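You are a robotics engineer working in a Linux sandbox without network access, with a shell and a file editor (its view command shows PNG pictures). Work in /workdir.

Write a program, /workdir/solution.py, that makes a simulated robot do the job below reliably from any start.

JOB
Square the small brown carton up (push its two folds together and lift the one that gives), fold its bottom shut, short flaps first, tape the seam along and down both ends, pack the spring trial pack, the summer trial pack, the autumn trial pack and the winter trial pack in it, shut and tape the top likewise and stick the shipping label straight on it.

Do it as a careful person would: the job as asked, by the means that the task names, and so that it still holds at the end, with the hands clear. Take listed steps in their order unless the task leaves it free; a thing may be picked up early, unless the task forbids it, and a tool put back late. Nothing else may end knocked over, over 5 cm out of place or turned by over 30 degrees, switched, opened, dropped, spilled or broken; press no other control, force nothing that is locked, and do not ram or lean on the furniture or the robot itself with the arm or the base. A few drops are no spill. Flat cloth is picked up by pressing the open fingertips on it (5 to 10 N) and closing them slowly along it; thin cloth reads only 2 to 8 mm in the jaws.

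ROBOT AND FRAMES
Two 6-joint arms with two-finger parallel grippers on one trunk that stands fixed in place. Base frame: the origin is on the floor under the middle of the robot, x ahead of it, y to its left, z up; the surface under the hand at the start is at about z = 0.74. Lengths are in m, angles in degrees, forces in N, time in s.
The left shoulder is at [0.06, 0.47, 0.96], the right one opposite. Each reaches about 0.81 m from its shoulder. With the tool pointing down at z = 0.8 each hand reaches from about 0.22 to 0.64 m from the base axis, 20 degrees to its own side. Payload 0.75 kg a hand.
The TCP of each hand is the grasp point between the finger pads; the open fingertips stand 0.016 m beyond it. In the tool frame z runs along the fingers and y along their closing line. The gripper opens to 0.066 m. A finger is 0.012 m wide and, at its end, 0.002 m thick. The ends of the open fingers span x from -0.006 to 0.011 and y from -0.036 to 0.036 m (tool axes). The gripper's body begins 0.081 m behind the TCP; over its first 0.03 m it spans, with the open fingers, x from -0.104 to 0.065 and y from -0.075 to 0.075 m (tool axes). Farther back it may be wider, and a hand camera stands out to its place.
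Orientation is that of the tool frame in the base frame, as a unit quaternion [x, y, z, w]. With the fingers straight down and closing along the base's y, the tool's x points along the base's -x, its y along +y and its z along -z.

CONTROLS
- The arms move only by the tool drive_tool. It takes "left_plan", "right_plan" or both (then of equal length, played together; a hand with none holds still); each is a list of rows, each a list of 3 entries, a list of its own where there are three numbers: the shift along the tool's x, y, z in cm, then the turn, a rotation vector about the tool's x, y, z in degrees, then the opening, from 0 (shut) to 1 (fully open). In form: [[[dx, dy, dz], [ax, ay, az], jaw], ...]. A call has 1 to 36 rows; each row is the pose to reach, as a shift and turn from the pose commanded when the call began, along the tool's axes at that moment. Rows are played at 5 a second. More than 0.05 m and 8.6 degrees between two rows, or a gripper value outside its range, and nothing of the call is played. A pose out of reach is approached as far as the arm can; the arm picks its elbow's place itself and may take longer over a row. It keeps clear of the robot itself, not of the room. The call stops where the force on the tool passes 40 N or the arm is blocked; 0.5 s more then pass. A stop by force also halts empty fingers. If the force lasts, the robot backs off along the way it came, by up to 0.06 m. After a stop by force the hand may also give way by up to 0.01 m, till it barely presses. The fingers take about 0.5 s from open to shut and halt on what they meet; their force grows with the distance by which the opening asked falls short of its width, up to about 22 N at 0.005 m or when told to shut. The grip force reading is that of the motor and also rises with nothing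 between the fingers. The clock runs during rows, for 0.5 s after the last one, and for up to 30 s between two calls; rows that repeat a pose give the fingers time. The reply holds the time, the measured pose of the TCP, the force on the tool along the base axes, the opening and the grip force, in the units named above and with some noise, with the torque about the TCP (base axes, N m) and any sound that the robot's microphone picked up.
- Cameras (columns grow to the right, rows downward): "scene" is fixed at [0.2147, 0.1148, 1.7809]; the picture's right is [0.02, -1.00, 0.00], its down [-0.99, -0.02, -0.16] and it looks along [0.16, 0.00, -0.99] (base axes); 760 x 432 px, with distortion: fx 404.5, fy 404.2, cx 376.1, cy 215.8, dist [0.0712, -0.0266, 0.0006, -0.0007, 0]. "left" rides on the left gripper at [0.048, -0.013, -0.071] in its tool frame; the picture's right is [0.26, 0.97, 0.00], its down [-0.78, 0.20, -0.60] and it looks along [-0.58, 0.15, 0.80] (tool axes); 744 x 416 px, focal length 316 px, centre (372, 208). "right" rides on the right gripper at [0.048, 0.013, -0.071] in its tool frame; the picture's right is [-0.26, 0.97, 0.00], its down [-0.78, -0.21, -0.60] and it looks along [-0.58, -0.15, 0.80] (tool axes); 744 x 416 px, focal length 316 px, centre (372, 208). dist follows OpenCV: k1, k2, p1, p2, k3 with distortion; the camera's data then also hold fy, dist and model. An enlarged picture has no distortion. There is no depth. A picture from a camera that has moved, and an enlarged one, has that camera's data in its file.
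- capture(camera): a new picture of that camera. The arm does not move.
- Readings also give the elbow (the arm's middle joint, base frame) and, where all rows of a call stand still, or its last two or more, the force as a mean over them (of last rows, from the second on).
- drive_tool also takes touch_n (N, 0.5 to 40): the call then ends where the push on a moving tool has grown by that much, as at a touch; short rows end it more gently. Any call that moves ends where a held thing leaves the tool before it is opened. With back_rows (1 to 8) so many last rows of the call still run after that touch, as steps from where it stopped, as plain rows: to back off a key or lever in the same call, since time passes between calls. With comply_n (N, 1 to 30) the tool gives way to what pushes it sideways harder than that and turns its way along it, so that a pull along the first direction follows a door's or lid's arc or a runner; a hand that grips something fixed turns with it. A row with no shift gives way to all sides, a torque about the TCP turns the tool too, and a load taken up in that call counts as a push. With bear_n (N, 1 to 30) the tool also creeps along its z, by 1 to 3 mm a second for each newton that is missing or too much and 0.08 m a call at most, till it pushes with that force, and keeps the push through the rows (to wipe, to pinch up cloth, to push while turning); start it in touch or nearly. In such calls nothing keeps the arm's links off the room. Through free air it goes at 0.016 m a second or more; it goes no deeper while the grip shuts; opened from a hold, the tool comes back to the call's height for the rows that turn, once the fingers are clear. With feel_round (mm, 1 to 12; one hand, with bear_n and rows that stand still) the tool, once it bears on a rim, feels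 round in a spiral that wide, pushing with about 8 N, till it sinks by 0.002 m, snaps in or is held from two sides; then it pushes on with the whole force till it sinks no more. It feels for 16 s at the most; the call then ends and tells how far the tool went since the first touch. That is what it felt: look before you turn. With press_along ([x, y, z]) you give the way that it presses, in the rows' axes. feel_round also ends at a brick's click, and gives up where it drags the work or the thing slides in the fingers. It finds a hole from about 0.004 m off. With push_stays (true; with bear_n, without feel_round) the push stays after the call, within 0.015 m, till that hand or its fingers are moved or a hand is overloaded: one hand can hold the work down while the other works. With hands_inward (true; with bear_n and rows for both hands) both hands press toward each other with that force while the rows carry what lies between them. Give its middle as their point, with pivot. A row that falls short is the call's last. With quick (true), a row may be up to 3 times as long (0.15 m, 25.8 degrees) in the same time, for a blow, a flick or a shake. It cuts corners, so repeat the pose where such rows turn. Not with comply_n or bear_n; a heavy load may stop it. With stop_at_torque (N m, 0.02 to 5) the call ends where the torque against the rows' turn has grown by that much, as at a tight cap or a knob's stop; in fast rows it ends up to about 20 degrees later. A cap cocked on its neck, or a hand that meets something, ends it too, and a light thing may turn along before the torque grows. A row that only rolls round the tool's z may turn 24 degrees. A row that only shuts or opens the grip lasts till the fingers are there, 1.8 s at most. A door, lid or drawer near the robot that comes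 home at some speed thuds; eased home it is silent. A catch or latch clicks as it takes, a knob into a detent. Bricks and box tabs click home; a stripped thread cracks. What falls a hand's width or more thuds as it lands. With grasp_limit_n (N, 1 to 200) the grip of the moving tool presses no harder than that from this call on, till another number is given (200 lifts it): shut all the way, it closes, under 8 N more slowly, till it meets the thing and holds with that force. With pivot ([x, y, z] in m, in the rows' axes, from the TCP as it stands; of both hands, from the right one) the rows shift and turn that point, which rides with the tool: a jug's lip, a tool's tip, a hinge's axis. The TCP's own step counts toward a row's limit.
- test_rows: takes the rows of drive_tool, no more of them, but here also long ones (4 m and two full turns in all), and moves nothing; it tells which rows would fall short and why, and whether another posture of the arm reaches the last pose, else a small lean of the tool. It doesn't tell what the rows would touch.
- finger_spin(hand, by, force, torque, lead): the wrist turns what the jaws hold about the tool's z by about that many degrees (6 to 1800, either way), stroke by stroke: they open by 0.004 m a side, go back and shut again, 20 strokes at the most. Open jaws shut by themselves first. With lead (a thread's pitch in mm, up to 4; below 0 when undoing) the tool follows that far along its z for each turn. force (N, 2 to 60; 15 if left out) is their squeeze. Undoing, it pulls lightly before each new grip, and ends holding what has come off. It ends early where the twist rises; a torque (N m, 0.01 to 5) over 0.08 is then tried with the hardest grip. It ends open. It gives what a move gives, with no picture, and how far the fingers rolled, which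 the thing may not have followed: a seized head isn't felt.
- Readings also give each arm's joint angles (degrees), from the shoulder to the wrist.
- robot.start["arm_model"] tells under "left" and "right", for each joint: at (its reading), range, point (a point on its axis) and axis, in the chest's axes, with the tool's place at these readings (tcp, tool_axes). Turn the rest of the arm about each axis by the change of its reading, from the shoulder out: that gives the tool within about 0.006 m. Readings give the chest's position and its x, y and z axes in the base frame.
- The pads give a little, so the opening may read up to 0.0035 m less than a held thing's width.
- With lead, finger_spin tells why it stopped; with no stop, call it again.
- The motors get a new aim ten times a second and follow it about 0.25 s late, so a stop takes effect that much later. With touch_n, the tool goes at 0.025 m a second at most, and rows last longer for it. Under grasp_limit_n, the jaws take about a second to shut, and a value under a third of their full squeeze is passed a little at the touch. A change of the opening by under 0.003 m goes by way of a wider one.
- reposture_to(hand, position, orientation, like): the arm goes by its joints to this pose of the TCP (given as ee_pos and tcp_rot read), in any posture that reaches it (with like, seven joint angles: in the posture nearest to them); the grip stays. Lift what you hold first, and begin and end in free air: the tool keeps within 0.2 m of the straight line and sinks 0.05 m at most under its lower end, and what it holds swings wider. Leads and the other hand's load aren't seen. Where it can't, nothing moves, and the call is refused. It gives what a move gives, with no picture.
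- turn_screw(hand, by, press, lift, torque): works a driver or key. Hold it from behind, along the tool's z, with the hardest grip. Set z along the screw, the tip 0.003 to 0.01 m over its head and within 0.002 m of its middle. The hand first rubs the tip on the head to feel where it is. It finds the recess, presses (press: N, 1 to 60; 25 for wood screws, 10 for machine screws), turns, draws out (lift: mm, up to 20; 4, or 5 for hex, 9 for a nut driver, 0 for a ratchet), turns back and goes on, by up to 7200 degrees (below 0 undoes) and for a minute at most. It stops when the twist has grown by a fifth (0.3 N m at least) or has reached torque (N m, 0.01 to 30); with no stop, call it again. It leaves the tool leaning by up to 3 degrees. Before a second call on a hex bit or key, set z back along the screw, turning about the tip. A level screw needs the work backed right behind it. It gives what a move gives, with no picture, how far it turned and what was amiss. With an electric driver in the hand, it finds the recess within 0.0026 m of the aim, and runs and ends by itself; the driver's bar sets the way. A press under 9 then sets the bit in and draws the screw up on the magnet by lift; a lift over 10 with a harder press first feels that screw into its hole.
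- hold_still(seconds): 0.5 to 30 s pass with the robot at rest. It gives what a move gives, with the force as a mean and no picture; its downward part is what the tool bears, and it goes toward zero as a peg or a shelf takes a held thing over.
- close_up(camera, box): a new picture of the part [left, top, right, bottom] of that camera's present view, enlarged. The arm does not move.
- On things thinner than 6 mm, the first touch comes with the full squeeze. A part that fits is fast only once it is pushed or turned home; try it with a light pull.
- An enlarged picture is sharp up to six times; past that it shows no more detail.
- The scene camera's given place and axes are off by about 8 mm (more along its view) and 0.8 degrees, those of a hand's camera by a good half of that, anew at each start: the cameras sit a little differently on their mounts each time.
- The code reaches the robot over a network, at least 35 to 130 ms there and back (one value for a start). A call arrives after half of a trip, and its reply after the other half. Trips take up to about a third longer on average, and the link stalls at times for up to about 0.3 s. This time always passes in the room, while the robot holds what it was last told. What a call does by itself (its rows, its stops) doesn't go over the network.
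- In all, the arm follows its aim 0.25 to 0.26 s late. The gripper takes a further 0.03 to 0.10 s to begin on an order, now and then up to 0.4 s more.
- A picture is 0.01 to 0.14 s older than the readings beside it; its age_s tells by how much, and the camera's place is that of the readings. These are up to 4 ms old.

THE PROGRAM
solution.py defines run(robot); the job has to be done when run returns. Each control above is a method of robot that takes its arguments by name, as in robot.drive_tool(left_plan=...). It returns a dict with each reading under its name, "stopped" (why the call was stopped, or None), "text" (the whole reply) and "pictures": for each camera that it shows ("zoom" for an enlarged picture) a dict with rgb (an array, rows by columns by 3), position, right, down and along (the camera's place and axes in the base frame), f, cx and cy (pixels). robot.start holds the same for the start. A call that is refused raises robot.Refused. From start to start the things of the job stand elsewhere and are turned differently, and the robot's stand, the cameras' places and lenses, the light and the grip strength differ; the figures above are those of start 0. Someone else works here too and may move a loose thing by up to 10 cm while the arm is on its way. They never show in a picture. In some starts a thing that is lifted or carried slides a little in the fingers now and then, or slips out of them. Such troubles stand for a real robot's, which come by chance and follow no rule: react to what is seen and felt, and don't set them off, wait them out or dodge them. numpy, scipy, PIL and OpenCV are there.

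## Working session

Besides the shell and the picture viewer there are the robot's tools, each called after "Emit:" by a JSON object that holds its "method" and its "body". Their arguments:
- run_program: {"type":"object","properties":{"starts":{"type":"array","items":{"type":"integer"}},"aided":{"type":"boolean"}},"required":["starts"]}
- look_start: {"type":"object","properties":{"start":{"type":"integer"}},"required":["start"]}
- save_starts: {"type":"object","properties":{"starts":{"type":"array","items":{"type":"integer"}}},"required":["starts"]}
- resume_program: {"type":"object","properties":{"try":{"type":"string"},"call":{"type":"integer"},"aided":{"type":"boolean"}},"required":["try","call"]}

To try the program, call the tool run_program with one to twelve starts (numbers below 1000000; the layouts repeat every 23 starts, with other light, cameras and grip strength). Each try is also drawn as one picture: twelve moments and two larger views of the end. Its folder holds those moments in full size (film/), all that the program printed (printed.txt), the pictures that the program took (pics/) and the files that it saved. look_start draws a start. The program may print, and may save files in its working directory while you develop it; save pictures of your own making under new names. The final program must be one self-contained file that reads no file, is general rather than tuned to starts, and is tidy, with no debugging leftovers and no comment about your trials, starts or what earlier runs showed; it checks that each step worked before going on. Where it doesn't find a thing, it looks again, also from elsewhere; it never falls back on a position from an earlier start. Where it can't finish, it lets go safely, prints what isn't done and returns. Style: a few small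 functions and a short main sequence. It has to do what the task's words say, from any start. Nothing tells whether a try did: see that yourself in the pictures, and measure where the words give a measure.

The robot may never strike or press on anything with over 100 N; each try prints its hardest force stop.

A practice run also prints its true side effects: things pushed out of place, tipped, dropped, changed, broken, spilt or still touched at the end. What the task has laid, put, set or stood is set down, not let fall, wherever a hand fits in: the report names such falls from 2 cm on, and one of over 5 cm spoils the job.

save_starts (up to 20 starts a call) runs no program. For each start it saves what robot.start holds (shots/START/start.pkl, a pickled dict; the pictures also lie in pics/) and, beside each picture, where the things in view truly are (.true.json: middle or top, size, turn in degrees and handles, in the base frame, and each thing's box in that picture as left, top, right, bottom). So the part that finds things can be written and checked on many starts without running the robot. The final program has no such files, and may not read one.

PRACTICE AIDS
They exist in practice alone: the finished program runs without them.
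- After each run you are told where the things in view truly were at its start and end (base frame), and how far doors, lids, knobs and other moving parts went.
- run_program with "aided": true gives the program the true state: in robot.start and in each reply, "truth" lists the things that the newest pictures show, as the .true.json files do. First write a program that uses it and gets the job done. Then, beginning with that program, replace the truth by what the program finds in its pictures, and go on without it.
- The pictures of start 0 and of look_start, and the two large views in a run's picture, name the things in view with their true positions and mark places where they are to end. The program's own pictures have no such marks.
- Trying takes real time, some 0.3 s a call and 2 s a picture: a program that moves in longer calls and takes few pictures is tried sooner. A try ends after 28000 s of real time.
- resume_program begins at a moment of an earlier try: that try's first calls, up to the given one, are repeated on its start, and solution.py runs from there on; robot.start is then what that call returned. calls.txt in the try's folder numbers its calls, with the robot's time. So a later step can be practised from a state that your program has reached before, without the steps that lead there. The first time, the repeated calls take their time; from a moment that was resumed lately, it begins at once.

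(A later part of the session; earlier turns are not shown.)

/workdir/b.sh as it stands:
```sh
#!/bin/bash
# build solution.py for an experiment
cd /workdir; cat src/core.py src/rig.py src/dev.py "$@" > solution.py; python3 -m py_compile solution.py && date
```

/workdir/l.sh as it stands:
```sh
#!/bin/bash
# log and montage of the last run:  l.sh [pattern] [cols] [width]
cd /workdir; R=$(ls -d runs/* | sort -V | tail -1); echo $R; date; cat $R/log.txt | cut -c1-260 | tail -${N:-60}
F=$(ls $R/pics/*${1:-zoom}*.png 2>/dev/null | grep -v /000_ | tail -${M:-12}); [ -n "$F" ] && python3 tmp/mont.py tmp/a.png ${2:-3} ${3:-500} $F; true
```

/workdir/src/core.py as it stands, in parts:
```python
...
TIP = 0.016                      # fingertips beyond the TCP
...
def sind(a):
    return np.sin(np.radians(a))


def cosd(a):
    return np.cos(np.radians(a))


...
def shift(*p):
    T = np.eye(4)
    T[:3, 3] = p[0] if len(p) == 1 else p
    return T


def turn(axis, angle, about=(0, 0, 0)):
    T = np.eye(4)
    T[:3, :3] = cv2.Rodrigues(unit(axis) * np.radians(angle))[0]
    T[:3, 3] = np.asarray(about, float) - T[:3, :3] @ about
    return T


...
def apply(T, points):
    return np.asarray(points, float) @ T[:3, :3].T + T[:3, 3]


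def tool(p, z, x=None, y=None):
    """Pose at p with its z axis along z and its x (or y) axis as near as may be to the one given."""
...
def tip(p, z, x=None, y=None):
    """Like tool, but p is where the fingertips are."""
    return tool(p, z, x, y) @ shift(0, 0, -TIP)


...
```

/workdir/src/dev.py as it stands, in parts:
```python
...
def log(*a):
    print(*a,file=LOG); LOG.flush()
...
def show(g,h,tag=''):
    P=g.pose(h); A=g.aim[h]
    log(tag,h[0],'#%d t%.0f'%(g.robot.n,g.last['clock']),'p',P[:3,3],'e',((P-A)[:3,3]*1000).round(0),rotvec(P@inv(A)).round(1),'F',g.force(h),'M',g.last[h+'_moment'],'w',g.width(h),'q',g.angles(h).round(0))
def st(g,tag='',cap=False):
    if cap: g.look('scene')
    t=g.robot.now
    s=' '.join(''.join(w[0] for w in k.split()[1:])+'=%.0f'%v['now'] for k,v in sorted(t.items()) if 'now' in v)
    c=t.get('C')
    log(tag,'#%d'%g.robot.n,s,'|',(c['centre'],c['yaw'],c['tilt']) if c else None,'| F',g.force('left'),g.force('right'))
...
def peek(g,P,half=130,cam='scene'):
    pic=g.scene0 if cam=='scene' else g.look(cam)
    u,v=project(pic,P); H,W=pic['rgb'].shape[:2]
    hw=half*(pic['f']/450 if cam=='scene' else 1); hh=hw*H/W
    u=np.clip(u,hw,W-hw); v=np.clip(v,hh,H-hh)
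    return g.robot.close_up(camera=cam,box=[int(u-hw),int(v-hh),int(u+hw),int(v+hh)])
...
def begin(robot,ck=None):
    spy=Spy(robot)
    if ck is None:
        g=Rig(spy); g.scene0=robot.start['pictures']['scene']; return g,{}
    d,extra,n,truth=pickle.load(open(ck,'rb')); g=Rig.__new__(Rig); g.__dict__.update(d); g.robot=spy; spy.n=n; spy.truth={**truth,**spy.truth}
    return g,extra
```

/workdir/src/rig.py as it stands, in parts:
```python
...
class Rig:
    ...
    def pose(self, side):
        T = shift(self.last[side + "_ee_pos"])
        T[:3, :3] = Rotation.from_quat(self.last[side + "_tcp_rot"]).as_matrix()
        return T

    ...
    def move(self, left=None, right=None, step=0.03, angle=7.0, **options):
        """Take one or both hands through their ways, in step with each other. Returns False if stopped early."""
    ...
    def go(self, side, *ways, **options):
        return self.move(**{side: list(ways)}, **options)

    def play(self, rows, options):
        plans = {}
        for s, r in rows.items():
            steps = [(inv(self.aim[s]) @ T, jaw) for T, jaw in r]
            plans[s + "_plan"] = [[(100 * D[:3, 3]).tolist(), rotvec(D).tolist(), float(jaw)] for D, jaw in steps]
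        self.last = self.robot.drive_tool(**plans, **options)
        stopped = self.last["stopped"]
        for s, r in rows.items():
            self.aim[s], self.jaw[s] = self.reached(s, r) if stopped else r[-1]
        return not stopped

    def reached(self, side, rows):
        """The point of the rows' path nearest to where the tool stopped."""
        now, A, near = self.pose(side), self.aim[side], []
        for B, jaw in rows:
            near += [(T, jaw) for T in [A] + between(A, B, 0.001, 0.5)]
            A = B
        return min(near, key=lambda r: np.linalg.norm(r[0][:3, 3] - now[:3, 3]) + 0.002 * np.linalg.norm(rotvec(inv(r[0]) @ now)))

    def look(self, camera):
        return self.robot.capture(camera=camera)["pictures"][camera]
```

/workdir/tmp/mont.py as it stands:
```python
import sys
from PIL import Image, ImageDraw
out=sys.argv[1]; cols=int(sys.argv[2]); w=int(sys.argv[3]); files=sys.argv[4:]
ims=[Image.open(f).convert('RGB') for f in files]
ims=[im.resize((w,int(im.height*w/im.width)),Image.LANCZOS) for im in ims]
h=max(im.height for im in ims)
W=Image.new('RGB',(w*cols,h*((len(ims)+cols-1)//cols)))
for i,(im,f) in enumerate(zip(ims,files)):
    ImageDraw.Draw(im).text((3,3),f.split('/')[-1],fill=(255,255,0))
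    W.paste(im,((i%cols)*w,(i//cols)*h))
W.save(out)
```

Emit:
{"method": "resume_program", "body": {"try": "009_start20", "call": 4, "aided": true}}

```text
start 20: the program ran to its end; ended at 22 s after 14 calls; force stops 0; side effects: trial carton right is still touched; trial carton left is still touched; picture: runs/010_start20/film.png
truly, at the start (base frame, m): small brown carton middle [0.4, -0.045, 0.742], turned -90.0 degrees; spring trial pack middle [0.305, 0.27, 0.76], turned -88.0 degrees; small brown carton inside top [0.355, -0.045, 0.818], turned -90.0 degrees; summer trial pack middle [0.377, 0.191, 0.76], turned -106.0 degrees; autumn trial pack middle [0.43, 0.27, 0.76], turned -91.0 degrees; winter trial pack middle [0.441, 0.348, 0.76], turned 96.0 degrees; shipping label middle [0.555, 0.23, 0.815], turned -90.0 degrees; small brown carton left bottom flap middle [0.315, -0.01, 0.748], turned to 0.0 degrees (shut 90.0, open 0.0); small brown carton left wall middle [0.4, -0.01, 0.748], turned to 2.0 degrees (shut 90.0, open 0.0); small brown carton front bottom flap middle [0.311, -0.045, 0.742], turned to 0.0 degrees (shut 90.0, open 0.0); small brown carton left top flap middle [0.485, -0.01, 0.748], turned to 0.0 degrees (shut 90.0, open 0.0); small brown carton front top flap middle [0.489, -0.045, 0.742], turned to 0.0 degrees (shut 90.0, open 0.0); small brown carton back bottom flap middle [0.311, -0.195, 0.751], turned to 0.0 degrees (shut 90.0, open 0.0); small brown carton back wall middle [0.4, -0.195, 0.751], turned to 178.0 degrees (shut 90.0, open 0.0); small brown carton back top flap middle [0.489, -0.195, 0.751], turned to 0.0 degrees (shut 90.0, open 0.0); label feeder middle [0.581, 0.23, 0.777], turned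 -90.0 degrees
truly, at the end (base frame, m): small brown carton middle [0.415, -0.043, 0.756], turned -91.0 degrees; spring trial pack middle [0.305, 0.27, 0.76], turned -88.0 degrees; small brown carton inside top [0.371, -0.032, 0.832], turned -91.0 degrees; summer trial pack middle [0.377, 0.191, 0.76], turned -106.0 degrees; autumn trial pack middle [0.43, 0.27, 0.76], turned -91.0 degrees; winter trial pack middle [0.441, 0.348, 0.76], turned 96.0 degrees; shipping label middle [0.555, 0.23, 0.815], turned -90.0 degrees; small brown carton left wall middle [0.416, -0.007, 0.758], turned to 2.0 degrees (shut 90.0, open 0.0); small brown carton right wall middle [0.413, -0.226, 0.783], turned to 2.0 degrees (shut 90.0, open 0.0); small brown carton left top flap middle [0.501, -0.008, 0.758], turned to 0.0 degrees (shut 90.0, open 0.0); small brown carton back wall middle [0.413, -0.19, 0.784], turned to 178.0 degrees (shut 90.0, open 0.0); small brown carton right bottom flap middle [0.328, -0.225, 0.783], turned to -0.0 degrees (shut 90.0, open 0.0); small brown carton right top flap middle [0.498, -0.227, 0.783], turned to -0.0 degrees (shut 90.0, open 0.0); small brown carton left bottom flap middle [0.331, -0.006, 0.758], turned to 0.0 degrees (shut 90.0, open 0.0); small brown carton front top flap middle [0.504, -0.044, 0.756], turned to 0.0 degrees (shut 90.0, open 0.0); small brown carton back bottom flap middle [0.324, -0.189, 0.784], turned to 0.0 degrees (shut 90.0, open 0.0)
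truly, parts that move: small brown carton left bottom flap turns from 90 (shut) to 0 (open) degrees: 0 at the start, 0 to 0 on the way, 0 at the end; small brown carton left wall turns from 90 (shut) to 0 (open) degrees: 2 at the start, 2 to 2 on the way, 2 at the end; small brown carton front bottom flap turns from 90 (shut) to 0 (open) degrees: 0 at the start, 0 to 0.1 on the way, 0.1 at the end; small brown carton left top flap turns from 90 (shut) to 0 (open) degrees: 0 at the start, 0 to 0 on the way, 0 at the end; small brown carton front top flap turns from 90 (shut) to 0 (open) degrees: 0 at the start, 0 to 0 on the way, 0 at the end; small brown carton back bottom flap turns from 90 (shut) to 0 (open) degrees: 0 at the start, 0 to 0 on the way, 0 at the end; small brown carton back wall turns from 90 (shut) to 0 (open) degrees: 178 at the start, 178 to 178 on the way, 178 at the end; small brown carton back top flap turns from 90 (shut) to 0 (open) degrees: 0 at the start, 0 to 0 on the way, 0 at the end
```

```bash
cd /workdir; ./l.sh zoom 2 600
```

```text
runs/010_start20
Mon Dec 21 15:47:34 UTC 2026
 #6 bbf=0 btf=0 bw=178 fbf=0 ftf=0 lbf=0 ltf=0 lw=2 | ([0.4, -0.045, 0.742], -90.0, 0) | F [-3.9  3.2  1.6] [-10.3 -11.9  14.9]
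0.01 #7 bbf=0 btf=0 bw=178 fbf=0 ftf=0 lbf=0 ltf=0 lw=2 | ([0.4, -0.045, 0.742], -90.0, 0) | F [-4.7  6.1  3.7] [-3.3 -6.4  4.6]
 l #7 t13 p [0.4031 0.0726 0.7603] e [3. 4. 3.] [ 0.3 -0.7 -0. ] F [-4.7  6.1  3.7] M [-0.09, 0.0, 0.01] w 0.0463 q [ 44.  42.  88.  23.  38. -63.]
 r #7 t13 p [ 0.4024 -0.3162  0.7605] e [ 2. -8.  1.] [ 0.8 -0.5 -1.6] F [-3.3 -6.4  4.6] M [-0.07, 0.0, -0.02] w 0.046 q [  14.   27.  121.   39.   32. -108.]
0.017 #8 bbf=0 btf=0 bw=178 fbf=0 ftf=0 lbf=0 ltf=0 lw=2 | ([0.402, -0.045, 0.742], -90.0, 0) | F [-7.2 13.1  9.1] [-1.1 -9.3  1.5]
 l #8 t14 p [0.4065 0.0712 0.7603] e [ 6. 10.  3.] [ 0.9 -0.5 -0.6] F [-7.2 13.1  9.1] M [0.02, 0.13, -0.17] w 0.0465 q [ 44.  43.  86.  22.  39. -62.]
 r #8 t14 p [ 0.4032 -0.3166  0.7603] e [  3. -15.  -2.] [ 0.4 -0.3 -2.1] F [-1.1 -9.3  1.5] M [-0.04, -0.01, -0.02] w 0.046 q [  14.   27.  121.   39.   32. -107.]
0.024 #10 bbf=0 btf=0 bw=178 fbf=0 ftf=0 lbf=0 ltf=0 lw=2 | ([0.406, -0.046, 0.742], -90.0, 0) | F [-8.4 17.6 11.3] [ -3.3 -13.4   0. ]
 l #10 t15 p [0.4108 0.0703 0.7602] e [11. 16.  3.] [ 1.2 -0.7 -0.8] F [-8.4 17.6 11.3] M [0.01, 0.27, -0.34] w 0.0469 q [ 44.  44.  85.  21.  40. -62.]
 r #10 t15 p [ 0.4058 -0.3175  0.7611] e [  6. -23.  -4.] [-0.  -0.5 -2.5] F [ -3.3 -13.4   0. ] M [-0.11, 0.17, 0.11] w 0.046 q [  14.   27.  120.   38.   32. -106.]
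0.031 #11 bbf=0 btf=0 bw=178 fbf=0 ftf=0 lbf=0 ltf=0 lw=2 | ([0.41, -0.047, 0.743], -91.0, 0) | F [-8.9 20.  12.7] [ -1.6 -18.   -0.7]
 l #11 t16 p [0.4148 0.0694 0.7599] e [15. 21.  3.] [ 1.4 -0.9 -0.7] F [-8.9 20.  12.7] M [0.03, 0.28, -0.41] w 0.047 q [ 44.  44.  84.  20.  40. -61.]
 r #11 t16 p [ 0.4082 -0.318   0.7622] e [  8. -31.  -7.] [-0.3 -0.5 -2.6] F [ -1.6 -18.   -0.7] M [-0.14, 0.13, 0.19] w 0.046 q [  14.   27.  120.   36.   32. -104.]
0.038 #13 bbf=0 btf=0 bw=178 fbf=0 ftf=0 lbf=0 ltf=0 lw=2 | ([0.41, -0.047, 0.743], -91.0, 1) | F [-8.6 20.6 12.5] [  1.3 -18.3  -3.6]
 l #13 t17 p [0.4152 0.0695 0.76  ] e [15. 21.  3.] [ 1.4 -0.8 -0.6] F [-8.6 20.6 12.5] M [0.04, 0.3, -0.41] w 0.0469 q [ 44.  44.  84.  20.  40. -61.]
 r #13 t17 p [ 0.4086 -0.3179  0.7628] e [  9. -37. -11.] [-0.7 -0.3 -2.7] F [  1.3 -18.3  -3.6] M [-0.11, -0.3, 0.17] w 0.046 q [  14.   27.  120.   36.   33. -103.]
0.045 #14 bbf=0 btf=0 bw=178 fbf=0 ftf=0 lbf=0 ltf=0 lw=2 | ([0.412, -0.045, 0.746], -91.0, 2) | F [-7.1 19.7 12.3] [  0.  -21.1  -3.6]
 l #14 t18 p [0.418  0.0717 0.7599] e [18. 23.  3.] [ 1.4 -0.9 -0.3] F [-7.1 19.7 12.3] M [0.1, 0.29, -0.43] w 0.0466 q [ 43.  44.  84.  20.  40. -61.]
 r #14 t18 p [ 0.4098 -0.3153  0.7727] e [ 10. -42. -11.] [-0.9 -0.2 -2.8] F [  0.  -21.1  -3.6] M [-0.21, -0.22, 0.25] w 0.046 q [  14.   25.  119.   34.   34. -100.]
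0.05 #16 bbf=0 btf=0 bw=178 fbf=0 ftf=0 lbf=0 ltf=0 lw=2 | ([0.414, -0.044, 0.75], -91.0, 4) | F [-8.  20.7 12.8] [ -0.2 -21.9  -1.9]
 l #16 t20 p [0.4195 0.0727 0.76  ] e [19. 24.  3.] [ 1.5 -0.9 -0.2] F [-8.  20.7 12.8] M [0.05, 0.31, -0.44] w 0.0465 q [ 43.  44.  84.  20.  40. -61.]
 r #16 t20 p [ 0.4115 -0.3125  0.7876] e [ 11. -44. -11.] [-1.1 -0.2 -2.7] F [ -0.2 -21.9  -1.9] M [-0.21, -0.03, 0.33] w 0.0464 q [ 15.  23. 118.  31.  36. -97.]
0.055 #17 bbf=0 btf=0 bw=178 fbf=0 ftf=0 lbf=0 ltf=0 lw=2 | ([0.415, -0.043, 0.756], -91.0, 7) | F [-7.4 21.  14.1] [ -0.4 -21.8  -0.6]
 l #17 t22 p [0.4202 0.0739 0.7601] e [20. 25.  3.] [ 1.5 -0.9 -0.1] F [-7.4 21.  14.1] M [0.04, 0.35, -0.45] w 0.0465 q [ 43.  44.  84.  20.  40. -61.]
 r #17 t22 p [ 0.4127 -0.3092  0.8071] e [ 13. -46. -12.] [-1.3 -0.2 -2.7] F [ -0.4 -21.8  -0.6] M [-0.18, 0.18, 0.45] w 0.0464 q [ 16.  21. 117.  29.  39. -94.]
```

View /workdir/tmp/a.png

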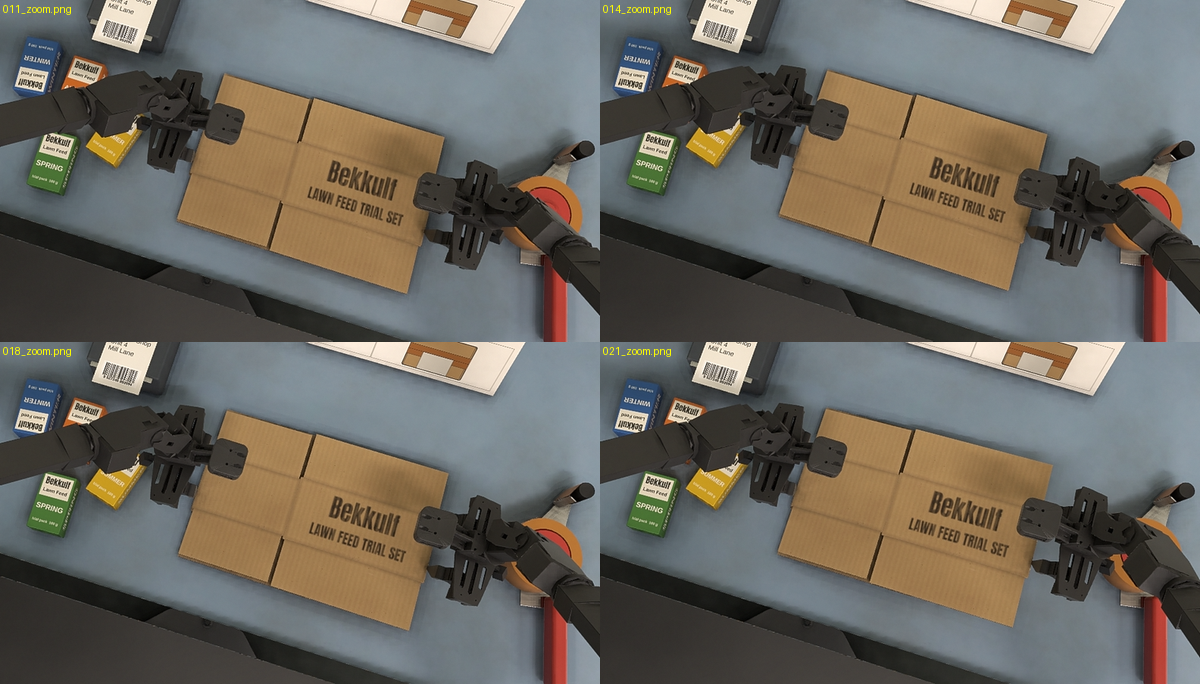

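```bash
cd /workdir; sed -i "s/'=%.0f'%v\['now'\]/'=%.1f'%v['now']/" src/dev.py; cat > tmp/e1.py <<'EOF'
def run(robot):
    g,_=begin(robot,'/workdir/runs/009_start20/ck_a.pkl')
    C=shift(0.4,-0.045,0.74)@turn(Z,-90)
    def P(side,u,z,tilt):
        s=1 if side=='left' else -1
        return C@tip([u,0,z],[s*sind(tilt),0,-cosd(tilt)],x=[-s,0,0])
    def L(u,z,tilt=32):
        return C@tip([u,0,z],[sind(tilt),0,-cosd(tilt)],x=[0,-1,0])
    g.move([P('left',-0.135,0.04,20),(L(-0.13,0.04),0.0),L(-0.125,0.015)],[P('right',0.28,0.015,15)])
    g.go('left',L(-0.125,-0.02),step=0.004,touch_n=6); show(g,'left','touch')
    zl=apply(g.pose('left'),[0,0,TIP])[2]-0.74-0.002; zr=0.006
    g.move(L(-0.112,zl),P('right',0.268,zr,15),step=0.005); st(g,cap=True)
    for k,(d,dz) in enumerate(((0.01,0),(0.017,0.003),(0.024,0.008),(0.031,0.015),(0.038,0.025),(0.045,0.04),(0.05,0.06))):
        g.move(L(-0.112+min(d,0.025),zl),P('right',0.268-d,zr+dz,15),step=0.005); st(g,d)
        if k%2==0: peek(g,[0.4,-0.1,0.78],200)
    show(g,'left'); show(g,'right')
EOF
./b.sh tmp/e1.py
```

```text
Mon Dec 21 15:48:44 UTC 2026
```

Emit:
{"method": "resume_program", "body": {"try": "009_start20", "call": 4, "aided": true}}

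```text
start 20: the program ran to its end; ended at 27 s after 15 calls; force stops 0; side effects: trial carton right is still touched; trial carton left is still touched; trial carton back is still touched; picture: runs/011_start20/film.png
truly, at the start (base frame, m): small brown carton middle [0.4, -0.045, 0.742], turned -90.0 degrees; spring trial pack middle [0.305, 0.27, 0.76], turned -88.0 degrees; small brown carton inside top [0.355, -0.045, 0.818], turned -90.0 degrees; summer trial pack middle [0.377, 0.191, 0.76], turned -106.0 degrees; autumn trial pack middle [0.43, 0.27, 0.76], turned -91.0 degrees; winter trial pack middle [0.441, 0.348, 0.76], turned 96.0 degrees; shipping label middle [0.555, 0.23, 0.815], turned -90.0 degrees; small brown carton left bottom flap middle [0.315, -0.01, 0.748], turned to 0.0 degrees (shut 90.0, open 0.0); small brown carton left wall middle [0.4, -0.01, 0.748], turned to 2.0 degrees (shut 90.0, open 0.0); small brown carton front bottom flap middle [0.311, -0.045, 0.742], turned to 0.0 degrees (shut 90.0, open 0.0); small brown carton left top flap middle [0.485, -0.01, 0.748], turned to 0.0 degrees (shut 90.0, open 0.0); small brown carton front top flap middle [0.489, -0.045, 0.742], turned to 0.0 degrees (shut 90.0, open 0.0); small brown carton back bottom flap middle [0.311, -0.195, 0.751], turned to 0.0 degrees (shut 90.0, open 0.0); small brown carton back wall middle [0.4, -0.195, 0.751], turned to 178.0 degrees (shut 90.0, open 0.0); small brown carton back top flap middle [0.489, -0.195, 0.751], turned to 0.0 degrees (shut 90.0, open 0.0); label feeder middle [0.581, 0.23, 0.777], turned -90.0 degrees
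truly, at the end (base frame, m): small brown carton middle [0.418, -0.045, 0.755], turned -92.0 degrees; spring trial pack middle [0.305, 0.27, 0.76], turned -88.0 degrees; small brown carton inside top [0.373, -0.034, 0.831], turned -92.0 degrees; summer trial pack middle [0.378, 0.19, 0.76], turned -106.0 degrees; autumn trial pack middle [0.43, 0.27, 0.76], turned -91.0 degrees; winter trial pack middle [0.441, 0.348, 0.76], turned 96.0 degrees; shipping label middle [0.555, 0.23, 0.815], turned -90.0 degrees; small brown carton left wall middle [0.419, -0.009, 0.757], turned to 2.0 degrees (shut 90.0, open 0.0); small brown carton right wall middle [0.412, -0.228, 0.78], turned to 2.0 degrees (shut 90.0, open 0.0); small brown carton right bottom flap middle [0.327, -0.226, 0.78], turned to -0.0 degrees (shut 90.0, open 0.0); small brown carton left top flap middle [0.504, -0.012, 0.757], turned to 0.0 degrees (shut 90.0, open 0.0); small brown carton back wall middle [0.413, -0.192, 0.782], turned to 178.0 degrees (shut 90.0, open 0.0); small brown carton left bottom flap middle [0.334, -0.007, 0.757], turned to 0.0 degrees (shut 90.0, open 0.0); small brown carton right top flap middle [0.497, -0.231, 0.78], turned to -0.0 degrees (shut 90.0, open 0.0); small brown carton back bottom flap middle [0.325, -0.19, 0.782], turned to 0.0 degrees (shut 90.0, open 0.0); small brown carton front top flap middle [0.506, -0.047, 0.755], turned to 0.1 degrees (shut 90.0, open 0.0)
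truly, parts that move: small brown carton left bottom flap turns from 90 (shut) to 0 (open) degrees: 0 at the start, 0 to 0 on the way, 0 at the end; small brown carton left wall turns from 90 (shut) to 0 (open) degrees: 2 at the start, 2 to 2 on the way, 2 at the end; small brown carton front bottom flap turns from 90 (shut) to 0 (open) degrees: 0 at the start, 0 to 0.1 on the way, 0.1 at the end; small brown carton left top flap turns from 90 (shut) to 0 (open) degrees: 0 at the start, 0 to 0 on the way, 0 at the end; small brown carton front top flap turns from 90 (shut) to 0 (open) degrees: 0 at the start, 0 to 0.1 on the way, 0.1 at the end; small brown carton back bottom flap turns from 90 (shut) to 0 (open) degrees: 0 at the start, 0 to 0 on the way, 0 at the end; small brown carton back wall turns from 90 (shut) to 0 (open) degrees: 178 at the start, 178 to 178 on the way, 178 at the end; small brown carton back top flap turns from 90 (shut) to 0 (open) degrees: 0 at the start, 0 to 0 on the way, 0 at the end
```

```bash
cd /workdir; ./l.sh zoom 2 500
```

```text
runs/011_start20
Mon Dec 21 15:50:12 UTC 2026
  #6 drive_tool: stopped in row 6 (left hand): the force on the tool changed by as much as was asked; the c | 
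touch l #6 t16 p [0.402  0.0874 0.7572] e [ 2. -1.  0.] [ 0.3 -0.4 -0. ] F [-1.   0.2  2.5] M [0.4, -0.12, 0.18] w 0.0002 q [39. 40. 98. 52. 31. -4.]
 #8 bbf=0.0 btf=0.0 bw=178.0 fbf=0.0 ftf=0.0 lbf=0.0 ltf=0.0 lw=2.0 | ([0.4, -0.045, 0.742], -90.0, 0) | F [-2.7  1.9  2. ] [-7.3 -6.8 14.9]
0.01 #9 bbf=0.0 btf=0.0 bw=178.0 fbf=0.0 ftf=0.0 lbf=0.0 ltf=0.0 lw=2.0 | ([0.401, -0.05, 0.742], -90.0, 0) | F [-3.6  3.5  2.2] [-14.2 -12.5  21.3]
0.017 #11 bbf=0.0 btf=0.0 bw=178.0 fbf=0.0 ftf=0.0 lbf=0.0 ltf=0.0 lw=2.0 | ([0.404, -0.051, 0.742], -91.0, 0) | F [-6.8 11.5  8.8] [-14.5 -15.4  17.7]
0.024 #12 bbf=0.0 btf=0.0 bw=178.0 fbf=0.1 ftf=0.0 lbf=0.0 ltf=0.0 lw=2.0 | ([0.41, -0.05, 0.742], -91.0, 0) | F [-7.6 16.7 10.7] [ -3.2 -15.    0.9]
0.031 #14 bbf=0.0 btf=0.0 bw=178.0 fbf=0.1 ftf=0.1 lbf=0.0 ltf=0.0 lw=2.0 | ([0.412, -0.051, 0.742], -91.0, 0) | F [-6.6 16.8  9.7] [ -1.8 -15.7  -2.7]
0.038 #15 bbf=0.0 btf=0.0 bw=178.0 fbf=0.1 ftf=0.1 lbf=0.0 ltf=0.0 lw=2.0 | ([0.414, -0.048, 0.744], -92.0, 1) | F [-5.2 16.6 10.2] [ -1.3 -16.2  -2.9]
0.045 #17 bbf=0.0 btf=0.0 bw=178.0 fbf=0.1 ftf=0.1 lbf=0.0 ltf=0.0 lw=2.0 | ([0.416, -0.046, 0.748], -92.0, 4) | F [-6.1 18.1 11.2] [ -0.6 -19.8  -2.4]
0.05 #18 bbf=0.0 btf=0.0 bw=178.0 fbf=0.1 ftf=0.1 lbf=0.0 ltf=0.0 lw=2.0 | ([0.418, -0.045, 0.755], -92.0, 7) | F [-4.7 18.7 11.2] [  0.2 -19.5  -1.1]
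 l #19 t26 p [0.4231 0.0725 0.7591] e [23. 22.  4.] [ 0.7 -0.8  2. ] F [-4.7 18.7 11.2] M [0.11, 0.11, -0.07] w 0.0002 q [39. 43. 92. 46. 32.  4.]
 r #19 t26 p [ 0.4062 -0.3093  0.8047] e [  6. -42. -17.] [-1.3  1.4 -3.2] F [  0.2 -19.5  -1.1] M [-0.14, -0.23, 0.09] w 0.046 q [ 18.  21. 116.  20.  41. -84.]
```

View /workdir/tmp/a.png

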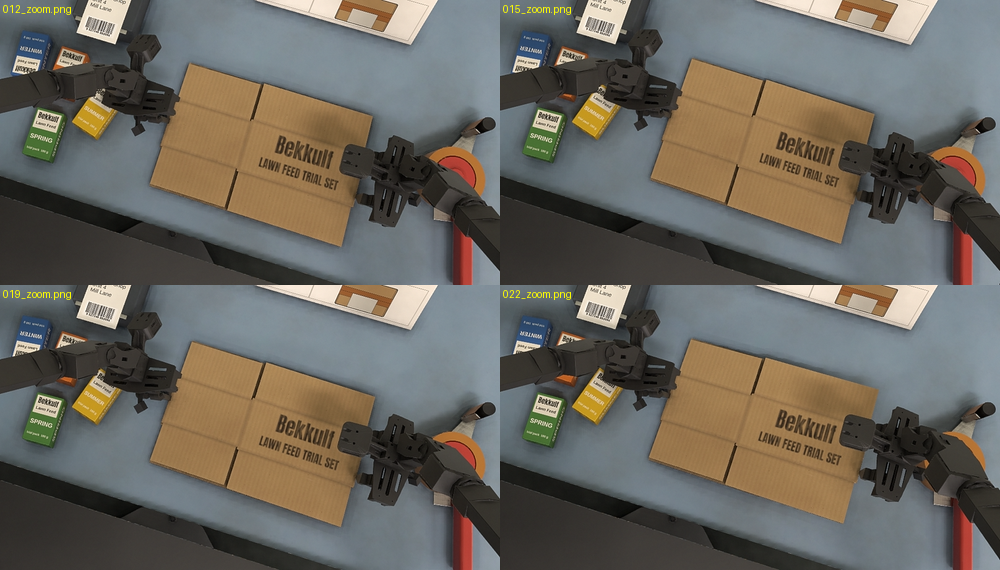

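```bash
cd /workdir; cat > tmp/e1.py <<'EOF'
def run(robot):
    g,_=begin(robot)
    g.move(tool([0.4,0.3,1.0],-Z,x=-X),tool([0.4,-0.42,1.0],-Z,x=-X)); g.look('scene')
    def CF():
        c=g.robot.truth['C']; return shift(c['centre'][0],c['centre'][1],0.74)@turn(Z,c['yaw'])
    C=CF()
    # look at both folds from the robot's side, low down
    for h,u in (('right',0.26),('right',0.04)):
        g.go(h,C@tip([u,-0.15,0.06],[0,0.5,-1],x=[0,-1,0]))
        g.go(h,C@tip([u,-0.14,0.012],[0,0.5,-1],x=[0,-1,0]))
        peek(g,apply(C,[u,-0.1,0.007]),70,cam=h)
        g.go(h,C@tip([u,-0.15,0.08],[0,0.5,-1],x=[0,-1,0]))
    def P(side,u,z,tilt,mode):
        s=1 if side=='left' else -1
        return C@tip([u,0,z],[s*sind(tilt),0,-cosd(tilt)],x=[-s,0,0] if mode=='x' else [0,-1,0])
    for (ml,tl,jl),(mr,tr,jr),lift in [(('x',0,0.7),('x',0,0.7),'left'),(('x',30,0.0),('x',42,0.0),'left'),(('y',30,0.0),('x',42,0.5),'right')]:
        log('VARIANT',ml,tl,mr,tr,lift)
        C=CF()
        g.move([(P('left',-0.13,0.1,tl,ml),jl),P('left',-0.13,0.02,tl,ml)],[(P('right',0.28,0.1,tr,mr),jr),P('right',0.28,0.02,tr,mr)])
        z0={}
        for h,u,t,m in (('left',-0.13,tl,ml),('right',0.28,tr,mr)):
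            g.go(h,P(h,u,-0.02,t,m),step=0.004,touch_n=6)
            z0[h]=apply(g.aim[h],[0,0,TIP])[2]-0.74
        log(z0); zl,zr=z0['left']+0.001,z0['right']+0.002
        for d,dz in ((0.012,0),(0.025,0),(0.04,0.0),(0.055,0.003),(0.06,0.02),(0.06,0.045)):
            g.move(P('left',-0.13+d*0.9,zl+d*0.03+dz*(lift=='left'),tl,ml),P('right',0.28-d*1.1,zr+d*0.03+dz*(lift=='right'),tr,mr),step=0.005); st(g,d)
            if g.robot.truth['C left wall']['now']>4: break
        peek(g,[0.4,-0.1,0.78],200)
        if g.robot.truth['C left wall']['now']>4: break
        g.move([P('left',-0.09,zl,tl,ml),P('left',-0.14,zl+0.003,tl,ml),P('left',-0.14,0.1,tl,ml)],[P('right',0.24,zr,tr,mr),P('right',0.285,zr+0.003,tr,mr),P('right',0.285,0.1,tr,mr)],step=0.015)
EOF
./b.sh tmp/e1.py
```

```text
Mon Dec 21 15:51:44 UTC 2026
```

Emit:
{"method": "run_program", "body": {"starts": [20], "aided": true}}

```text
start 20: the program ran to its end; ended at 76 s after 45 calls; force stops 0; side effects: none; picture: runs/012_start20/film.png
truly, at the start (base frame, m): small brown carton middle [0.4, -0.045, 0.742], turned -90.0 degrees; spring trial pack middle [0.305, 0.27, 0.76], turned -88.0 degrees; small brown carton inside top [0.355, -0.045, 0.818], turned -90.0 degrees; summer trial pack middle [0.377, 0.191, 0.76], turned -106.0 degrees; autumn trial pack middle [0.43, 0.27, 0.76], turned -91.0 degrees; winter trial pack middle [0.441, 0.348, 0.76], turned 96.0 degrees; shipping label middle [0.555, 0.23, 0.815], turned -90.0 degrees; small brown carton left bottom flap middle [0.315, -0.01, 0.748], turned to 0.0 degrees (shut 90.0, open 0.0); small brown carton left wall middle [0.4, -0.01, 0.748], turned to 2.0 degrees (shut 90.0, open 0.0); small brown carton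 front bottom flap middle [0.311, -0.045, 0.742], turned to 0.0 degrees (shut 90.0, open 0.0); small brown carton left top flap middle [0.485, -0.01, 0.748], turned to 0.0 degrees (shut 90.0, open 0.0); small brown carton front top flap middle [0.489, -0.045, 0.742], turned to 0.0 degrees (shut 90.0, open 0.0); small brown carton back bottom flap middle [0.311, -0.195, 0.751], turned to 0.0 degrees (shut 90.0, open 0.0); small brown carton back wall middle [0.4, -0.195, 0.751], turned to 178.0 degrees (shut 90.0, open 0.0); small brown carton back top flap middle [0.489, -0.195, 0.751], turned to 0.0 degrees (shut 90.0, open 0.0); label feeder middle [0.581, 0.23, 0.777], turned -90.0 degrees
truly, at the end (base frame, m): small brown carton middle [0.398, -0.034, 0.742], turned -86.0 degrees; spring trial pack middle [0.305, 0.27, 0.76], turned -88.0 degrees; small brown carton inside top [0.353, -0.037, 0.818], turned -86.0 degrees; summer trial pack middle [0.377, 0.191, 0.76], turned -105.0 degrees; autumn trial pack middle [0.43, 0.27, 0.76], turned -91.0 degrees; winter trial pack middle [0.441, 0.348, 0.76], turned 96.0 degrees; shipping label middle [0.555, 0.23, 0.815], turned -90.0 degrees; small brown carton left wall middle [0.395, 0.001, 0.748], turned to 2.0 degrees (shut 90.0, open 0.0); small brown carton left top flap middle [0.48, 0.007, 0.748], turned to 0.0 degrees (shut 90.0, open 0.0); red tape gun middle [0.416, -0.479, 0.769], turned 10.0 degrees; small brown carton left bottom flap middle [0.31, -0.005, 0.748], turned to 0.0 degrees (shut 90.0, open 0.0); small brown carton front top flap middle [0.486, -0.027, 0.742], turned to 0.1 degrees (shut 90.0, open 0.0); small brown carton front bottom flap middle [0.309, -0.04, 0.742], turned to 0.0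 degrees (shut 90.0, open 0.0); small brown carton right wall middle [0.411, -0.218, 0.744], turned to 2.0 degrees (shut 90.0, open 0.0); small brown carton right bottom flap middle [0.326, -0.224, 0.744], turned to -0.0 degrees (shut 90.0, open 0.0); small brown carton back wall middle [0.408, -0.183, 0.751], turned to 178.0 degrees (shut 90.0, open 0.0)
truly, parts that move: small brown carton left bottom flap turns from 90 (shut) to 0 (open) degrees: 0 at the start, 0 to 0 on the way, 0 at the end; small brown carton left wall turns from 90 (shut) to 0 (open) degrees: 2 at the start, 2 to 2 on the way, 2 at the end; small brown carton front bottom flap turns from 90 (shut) to 0 (open) degrees: 0 at the start, 0 to 0 on the way, 0 at the end; small brown carton left top flap turns from 90 (shut) to 0 (open) degrees: 0 at the start, 0 to 0 on the way, 0 at the end; small brown carton front top flap turns from 90 (shut) to 0 (open) degrees: 0 at the start, 0 to 0.1 on the way, 0.1 at the end; small brown carton back bottom flap turns from 90 (shut) to 0 (open) degrees: 0 at the start, 0 to 0 on the way, 0 at the end; small brown carton back wall turns from 90 (shut) to 0 (open) degrees: 178 at the start, 178 to 178 on the way, 178 at the end; small brown carton back top flap turns from 90 (shut) to 0 (open) degrees: 0 at the start, 0 to 0 on the way, 0 at the end
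```

```bash
cd /workdir; ./l.sh zoom 2 600 | sed 's/bbf.*bw=/bw=/; s/fbf.*lw=/lw=/'
```

```text
runs/012_start20
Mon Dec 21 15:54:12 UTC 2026
  #4 drive_tool:  | right hand out of reach, approached as far as the arm can: row 1 (row 1: the arm would meet the robot's body; short by 0.006 m and 0.0 degrees)
VARIANT x 0 x 0 left
  #14 drive_tool: stopped in row 9 (left hand): the force on the tool changed by as much as was asked; the c | 
{'left': np.float64(0.0), 'right': np.float64(-0.020000000000000018)}
0.012 #16 bw=178.0 lw=2.0 rbf=-0.0 | ([0.4, -0.045, 0.742], -90.0, 0) | F [-4.   5.1  0.5] [-2.  -0.5  1. ]
0.025 #17 bw=178.0 lw=2.0 rbf=-0.0 | ([0.399, -0.05, 0.742], -89.0, 0) | F [-4.3  5.6  0.6] [-3.6 -1.5  1.3]
0.04 #18 bw=178.0 lw=2.0 rbf=-0.0 | ([0.398, -0.064, 0.742], -88.0, 0) | F [-4.   6.7  1. ] [-2.6 -1.9  1.5]
0.055 #19 bw=178.0 lw=2.0 rbf=-0.0 | ([0.398, -0.068, 0.742], -88.0, 0) | F [-4.7  5.4  0.9] [-2.8 -2.8  1.4]
0.06 #20 bw=178.0 lw=2.0 rbf=-0.0 | ([0.398, -0.068, 0.742], -88.0, 0) | F [-1.2  1.7 -1.5] [-2.4 -1.9  0.2]
0.06 #21 bw=178.0 lw=2.0 rbf=-0.0 | ([0.398, -0.068, 0.742], -88.0, 0) | F [ 1.8 -2.5 -2.6] [-2.3 -1.5  0.7]
VARIANT x 30 x 42 left
  #25 drive_tool: stopped in row 7 (left hand): the force on the tool changed by as much as was asked; the c | 
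  #26 drive_tool: stopped in row 11 (right hand): the force on the tool changed by as much as was asked; the | 
{'left': np.float64(0.0040000000000000036), 'right': np.float64(0.019090909090909047)}
0.012 #27 bw=178.0 ftf=0.0 lbf=0.0 ltf=0.0 lw=2.0 rbf=-0.0 | ([0.398, -0.067, 0.742], -88.0, 0) | F [-2.   2.8  0.7] [ 1.6  0.1 -2. ]
0.025 #28 bw=178.0 lw=2.0 rbf=-0.0 | ([0.398, -0.067, 0.742], -88.0, 0) | F [-4.  3.  1.] [ 3.5 -1.3 -3.4]
0.04 #29 bw=178.0 lw=2.0 rbf=-0.0 | ([0.399, -0.076, 0.742], -89.0, 0) | F [-3.6  4.4  2.3] [ 2.5  0.2 -2.7]
0.055 #30 bw=178.0 lw=2.0 rbf=-0.0 | ([0.399, -0.08, 0.742], -89.0, 0) | F [-3.2  3.   0.8] [ 1.7 -0.2 -2.3]
0.06 #31 bw=178.0 lw=2.0 rbf=-0.0 | ([0.399, -0.08, 0.742], -89.0, 0) | F [-0.7 -0.1 -2.6] [-0.2 -0.7 -1.7]
0.06 #32 bw=178.0 lw=2.0 rbf=-0.0 | ([0.399, -0.08, 0.742], -89.0, 0) | F [ 0.3  0.1 -2.9] [-0.5 -1.1 -2. ]
VARIANT y 30 x 42 right
  #36 drive_tool: stopped in row 8 (left hand): the force on the tool changed by as much as was asked; the c | 
  #37 drive_tool: stopped in row 4 (right hand): the force on the tool changed by as much as was asked; the  | 
{'left': np.float64(0.001000000000000112), 'right': np.float64(0.020000000000000018)}
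0.012 #38 bw=178.0 ftf=0.1 lbf=0.0 ltf=0.0 lw=2.0 rbf=-0.0 | ([0.399, -0.08, 0.742], -89.0, 0) | F [-2.8  3.5  2.3] [ 2.2 -0.5 -2.8]
0.025 #39 bw=178.0 ftf=0.1 lbf=0.0 ltf=0.0 lw=2.0 rbf=-0.0 | ([0.399, -0.081, 0.742], -89.0, 0) | F [-3.4  3.7  1.6] [ 3.8  0.1 -4.2]
0.04 #40 bw=178.0 lw=2.0 rbf=-0.0 | ([0.4, -0.085, 0.742], -89.0, 0) | F [-3.6  3.7  1.9] [ 3.2 -0.1 -3.1]
0.055 #41 bw=178.0 lw=2.0 rbf=-0.0 | ([0.401, -0.089, 0.742], -89.0, 0) | F [-3.4  4.9  2.8] [ 3.8  0.  -3.1]
0.06 #42 bw=178.0 lw=2.0 rbf=-0.0 | ([0.401, -0.09, 0.742], -89.0, 0) | F [-3.4  4.5  2.2] [ 3.1  1.2 -2.7]
0.06 #43 bw=178.0 lw=2.0 rbf=-0.0 | ([0.401, -0.09, 0.742], -89.0, 0) | F [-3.6  4.2  2.1] [ 2.4  0.5 -2.6]
```

View /workdir/tmp/a.png

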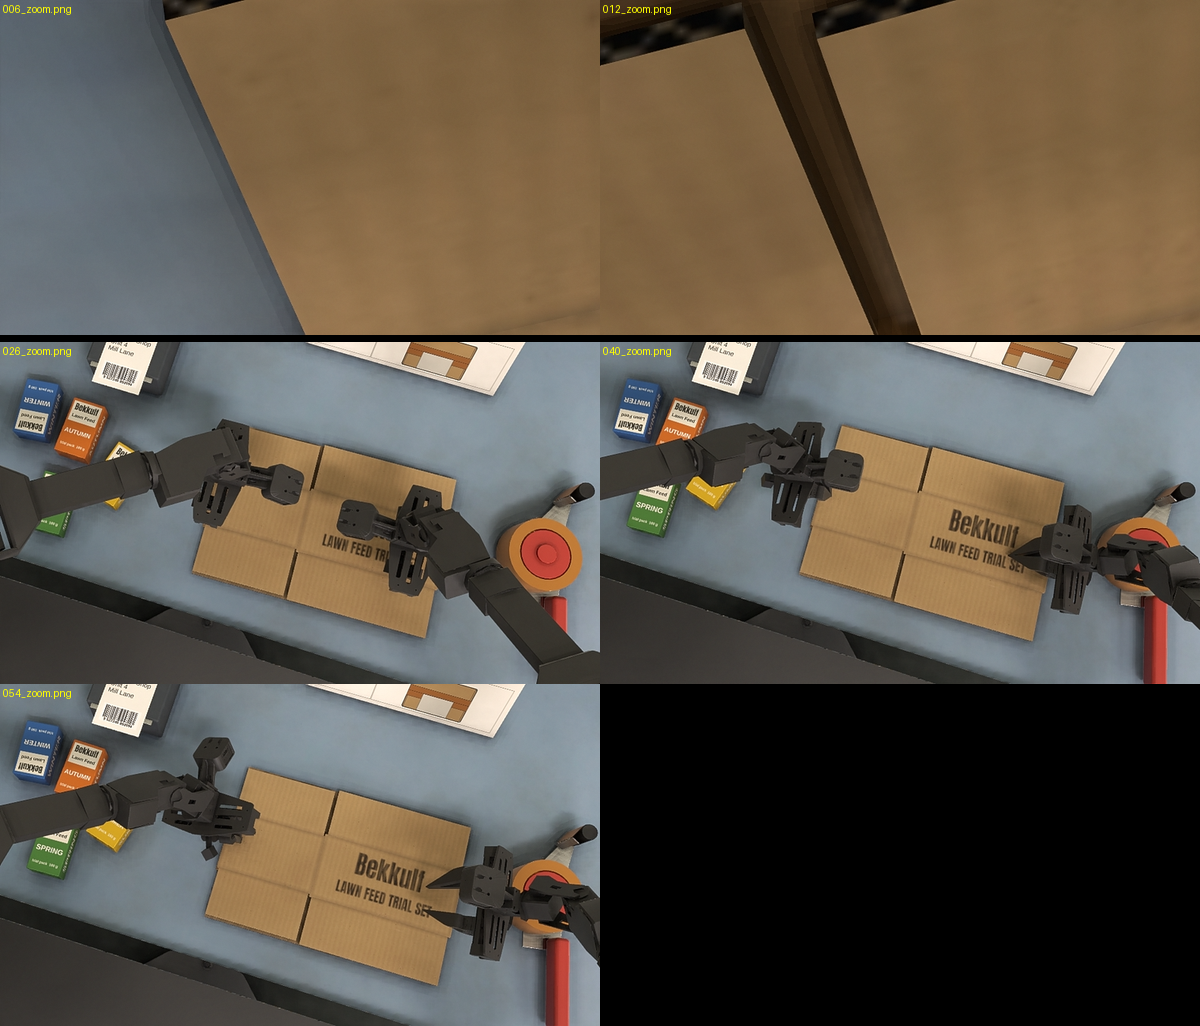

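```bash
cd /workdir; python3 - <<'EOF'
s=open('src/rig.py').read()
s=s.replace('''        stopped = self.last["stopped"]
        for s, r in rows.items():
            self.aim[s], self.jaw[s] = self.reached(s, r) if stopped else r[-1]
        return not stopped
''','''        short = "out of reach" in self.last["text"]
        stopped = short or self.last["stopped"]
        for s, r in rows.items():
            self.aim[s], self.jaw[s] = self.reached(s, r) if stopped else r[-1]
            if short:
                self.aim[s] = self.pose(s)
        return not stopped
''')
open('src/rig.py','w').write(s)
s=open('tmp/e1.py').read()
a=s.index("    # look at both"); b=s.index("    def P(")
s=s[:a]+s[b:]
s=s.replace("peek(g,[0.4,-0.1,0.78],200)","show(g,'left');show(g,'right');peek(g,[0.35,-0.15,0.78],200)")
open('tmp/e1.py','w').write(s)
EOF
./b.sh tmp/e1.py
```

```text
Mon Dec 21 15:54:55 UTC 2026
```

Emit:
{"method": "run_program", "body": {"starts": [9], "aided": true}}

```text
start 9: the program ran to its end; ended at 64 s after 35 calls; force stops 0; side effects: none; picture: runs/013_start9/film.png
truly, at the start (base frame, m): small brown carton middle [0.335, -0.076, 0.742], turned -77.0 degrees; spring trial pack middle [0.322, 0.327, 0.76], turned 33.0 degrees; small brown carton inside top [0.291, -0.086, 0.818], turned -77.0 degrees; summer trial pack middle [0.318, 0.205, 0.76], turned 76.0 degrees; autumn trial pack middle [0.445, 0.356, 0.76], turned 1.0 degrees; winter trial pack middle [0.443, 0.155, 0.76], turned -104.0 degrees; shipping label middle [0.588, 0.224, 0.815], turned -79.0 degrees; small brown carton left wall middle [0.327, -0.042, 0.748], turned to 2.0 degrees (shut 90.0, open 0.0); small brown carton left bottom flap middle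 [0.244, -0.061, 0.748], turned to 0.0 degrees (shut 90.0, open 0.0); small brown carton front bottom flap middle [0.248, -0.096, 0.742], turned to 0.0 degrees (shut 90.0, open 0.0); small brown carton left top flap middle [0.409, -0.022, 0.748], turned to 0.0 degrees (shut 90.0, open 0.0); small brown carton front top flap middle [0.421, -0.055, 0.742], turned to 0.0 degrees (shut 90.0, open 0.0); small brown carton back wall middle [0.37, -0.221, 0.751], turned to 178.0 degrees (shut 90.0, open 0.0); small brown carton back bottom flap middle [0.283, -0.242, 0.751], turned to 0.0 degrees (shut 90.0, open 0.0); small brown carton back top flap middle [0.456, -0.201, 0.751], turned to 0.0 degrees (shut 90.0, open 0.0); label feeder middle [0.614, 0.229, 0.777], turned -79.0 degrees
truly, at the end (base frame, m): small brown carton middle [0.35, -0.088, 0.742], turned -80.0 degrees; spring trial pack middle [0.322, 0.327, 0.76], turned 33.0 degrees; small brown carton inside top [0.306, -0.096, 0.818], turned -80.0 degrees; summer trial pack middle [0.318, 0.205, 0.76], turned 76.0 degrees; autumn trial pack middle [0.445, 0.356, 0.76], turned 1.0 degrees; winter trial pack middle [0.443, 0.155, 0.76], turned -104.0 degrees; shipping label middle [0.588, 0.224, 0.815], turned -79.0 degrees; red tape gun middle [0.515, -0.457, 0.769], turned -9.0 degrees; small brown carton right wall middle [0.384, -0.27, 0.744], turned to 2.0 degrees (shut 90.0, open 0.0); small brown carton left wall middle [0.344, -0.053, 0.748], turned to 2.0 degrees (shut 90.0, open 0.0); small brown carton left top flap middle [0.427, -0.038, 0.748], turned to -0.1 degrees (shut 90.0, open 0.0); small brown carton right top flap middle [0.467, -0.254, 0.744], turned to -0.0 degrees (shut 90.0, open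 0.0); small brown carton right bottom flap middle [0.3, -0.285, 0.744], turned to -0.0 degrees (shut 90.0, open 0.0); small brown carton left bottom flap middle [0.26, -0.069, 0.748], turned to 0.0 degrees (shut 90.0, open 0.0); small brown carton back wall middle [0.377, -0.235, 0.751], turned to 178.0 degrees (shut 90.0, open 0.0); small brown carton back top flap middle [0.465, -0.219, 0.751], turned to 0.0 degrees (shut 90.0, open 0.0)
truly, parts that move: small brown carton left wall turns from 90 (shut) to 0 (open) degrees: 2 at the start, 2 to 2 on the way, 2 at the end; small brown carton left bottom flap turns from 90 (shut) to 0 (open) degrees: 0 at the start, 0 to 0 on the way, 0 at the end; small brown carton front bottom flap turns from 90 (shut) to 0 (open) degrees: 0 at the start, 0 to 0 on the way, 0 at the end; small brown carton left top flap turns from 90 (shut) to 0 (open) degrees: 0 at the start, -0.1 to 0 on the way, -0.1 at the end; small brown carton front top flap turns from 90 (shut) to 0 (open) degrees: 0 at the start, 0 to 0.3 on the way, 0.3 at the end; small brown carton back wall turns from 90 (shut) to 0 (open) degrees: 178 at the start, 178 to 178 on the way, 178 at the end; small brown carton back bottom flap turns from 90 (shut) to 0 (open) degrees: 0 at the start, 0 to 0 on the way, 0 at the end; small brown carton back top flap turns from 90 (shut) to 0 (open) degrees: 0 at the start, 0 to 0 on the way, 0 at the end
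```

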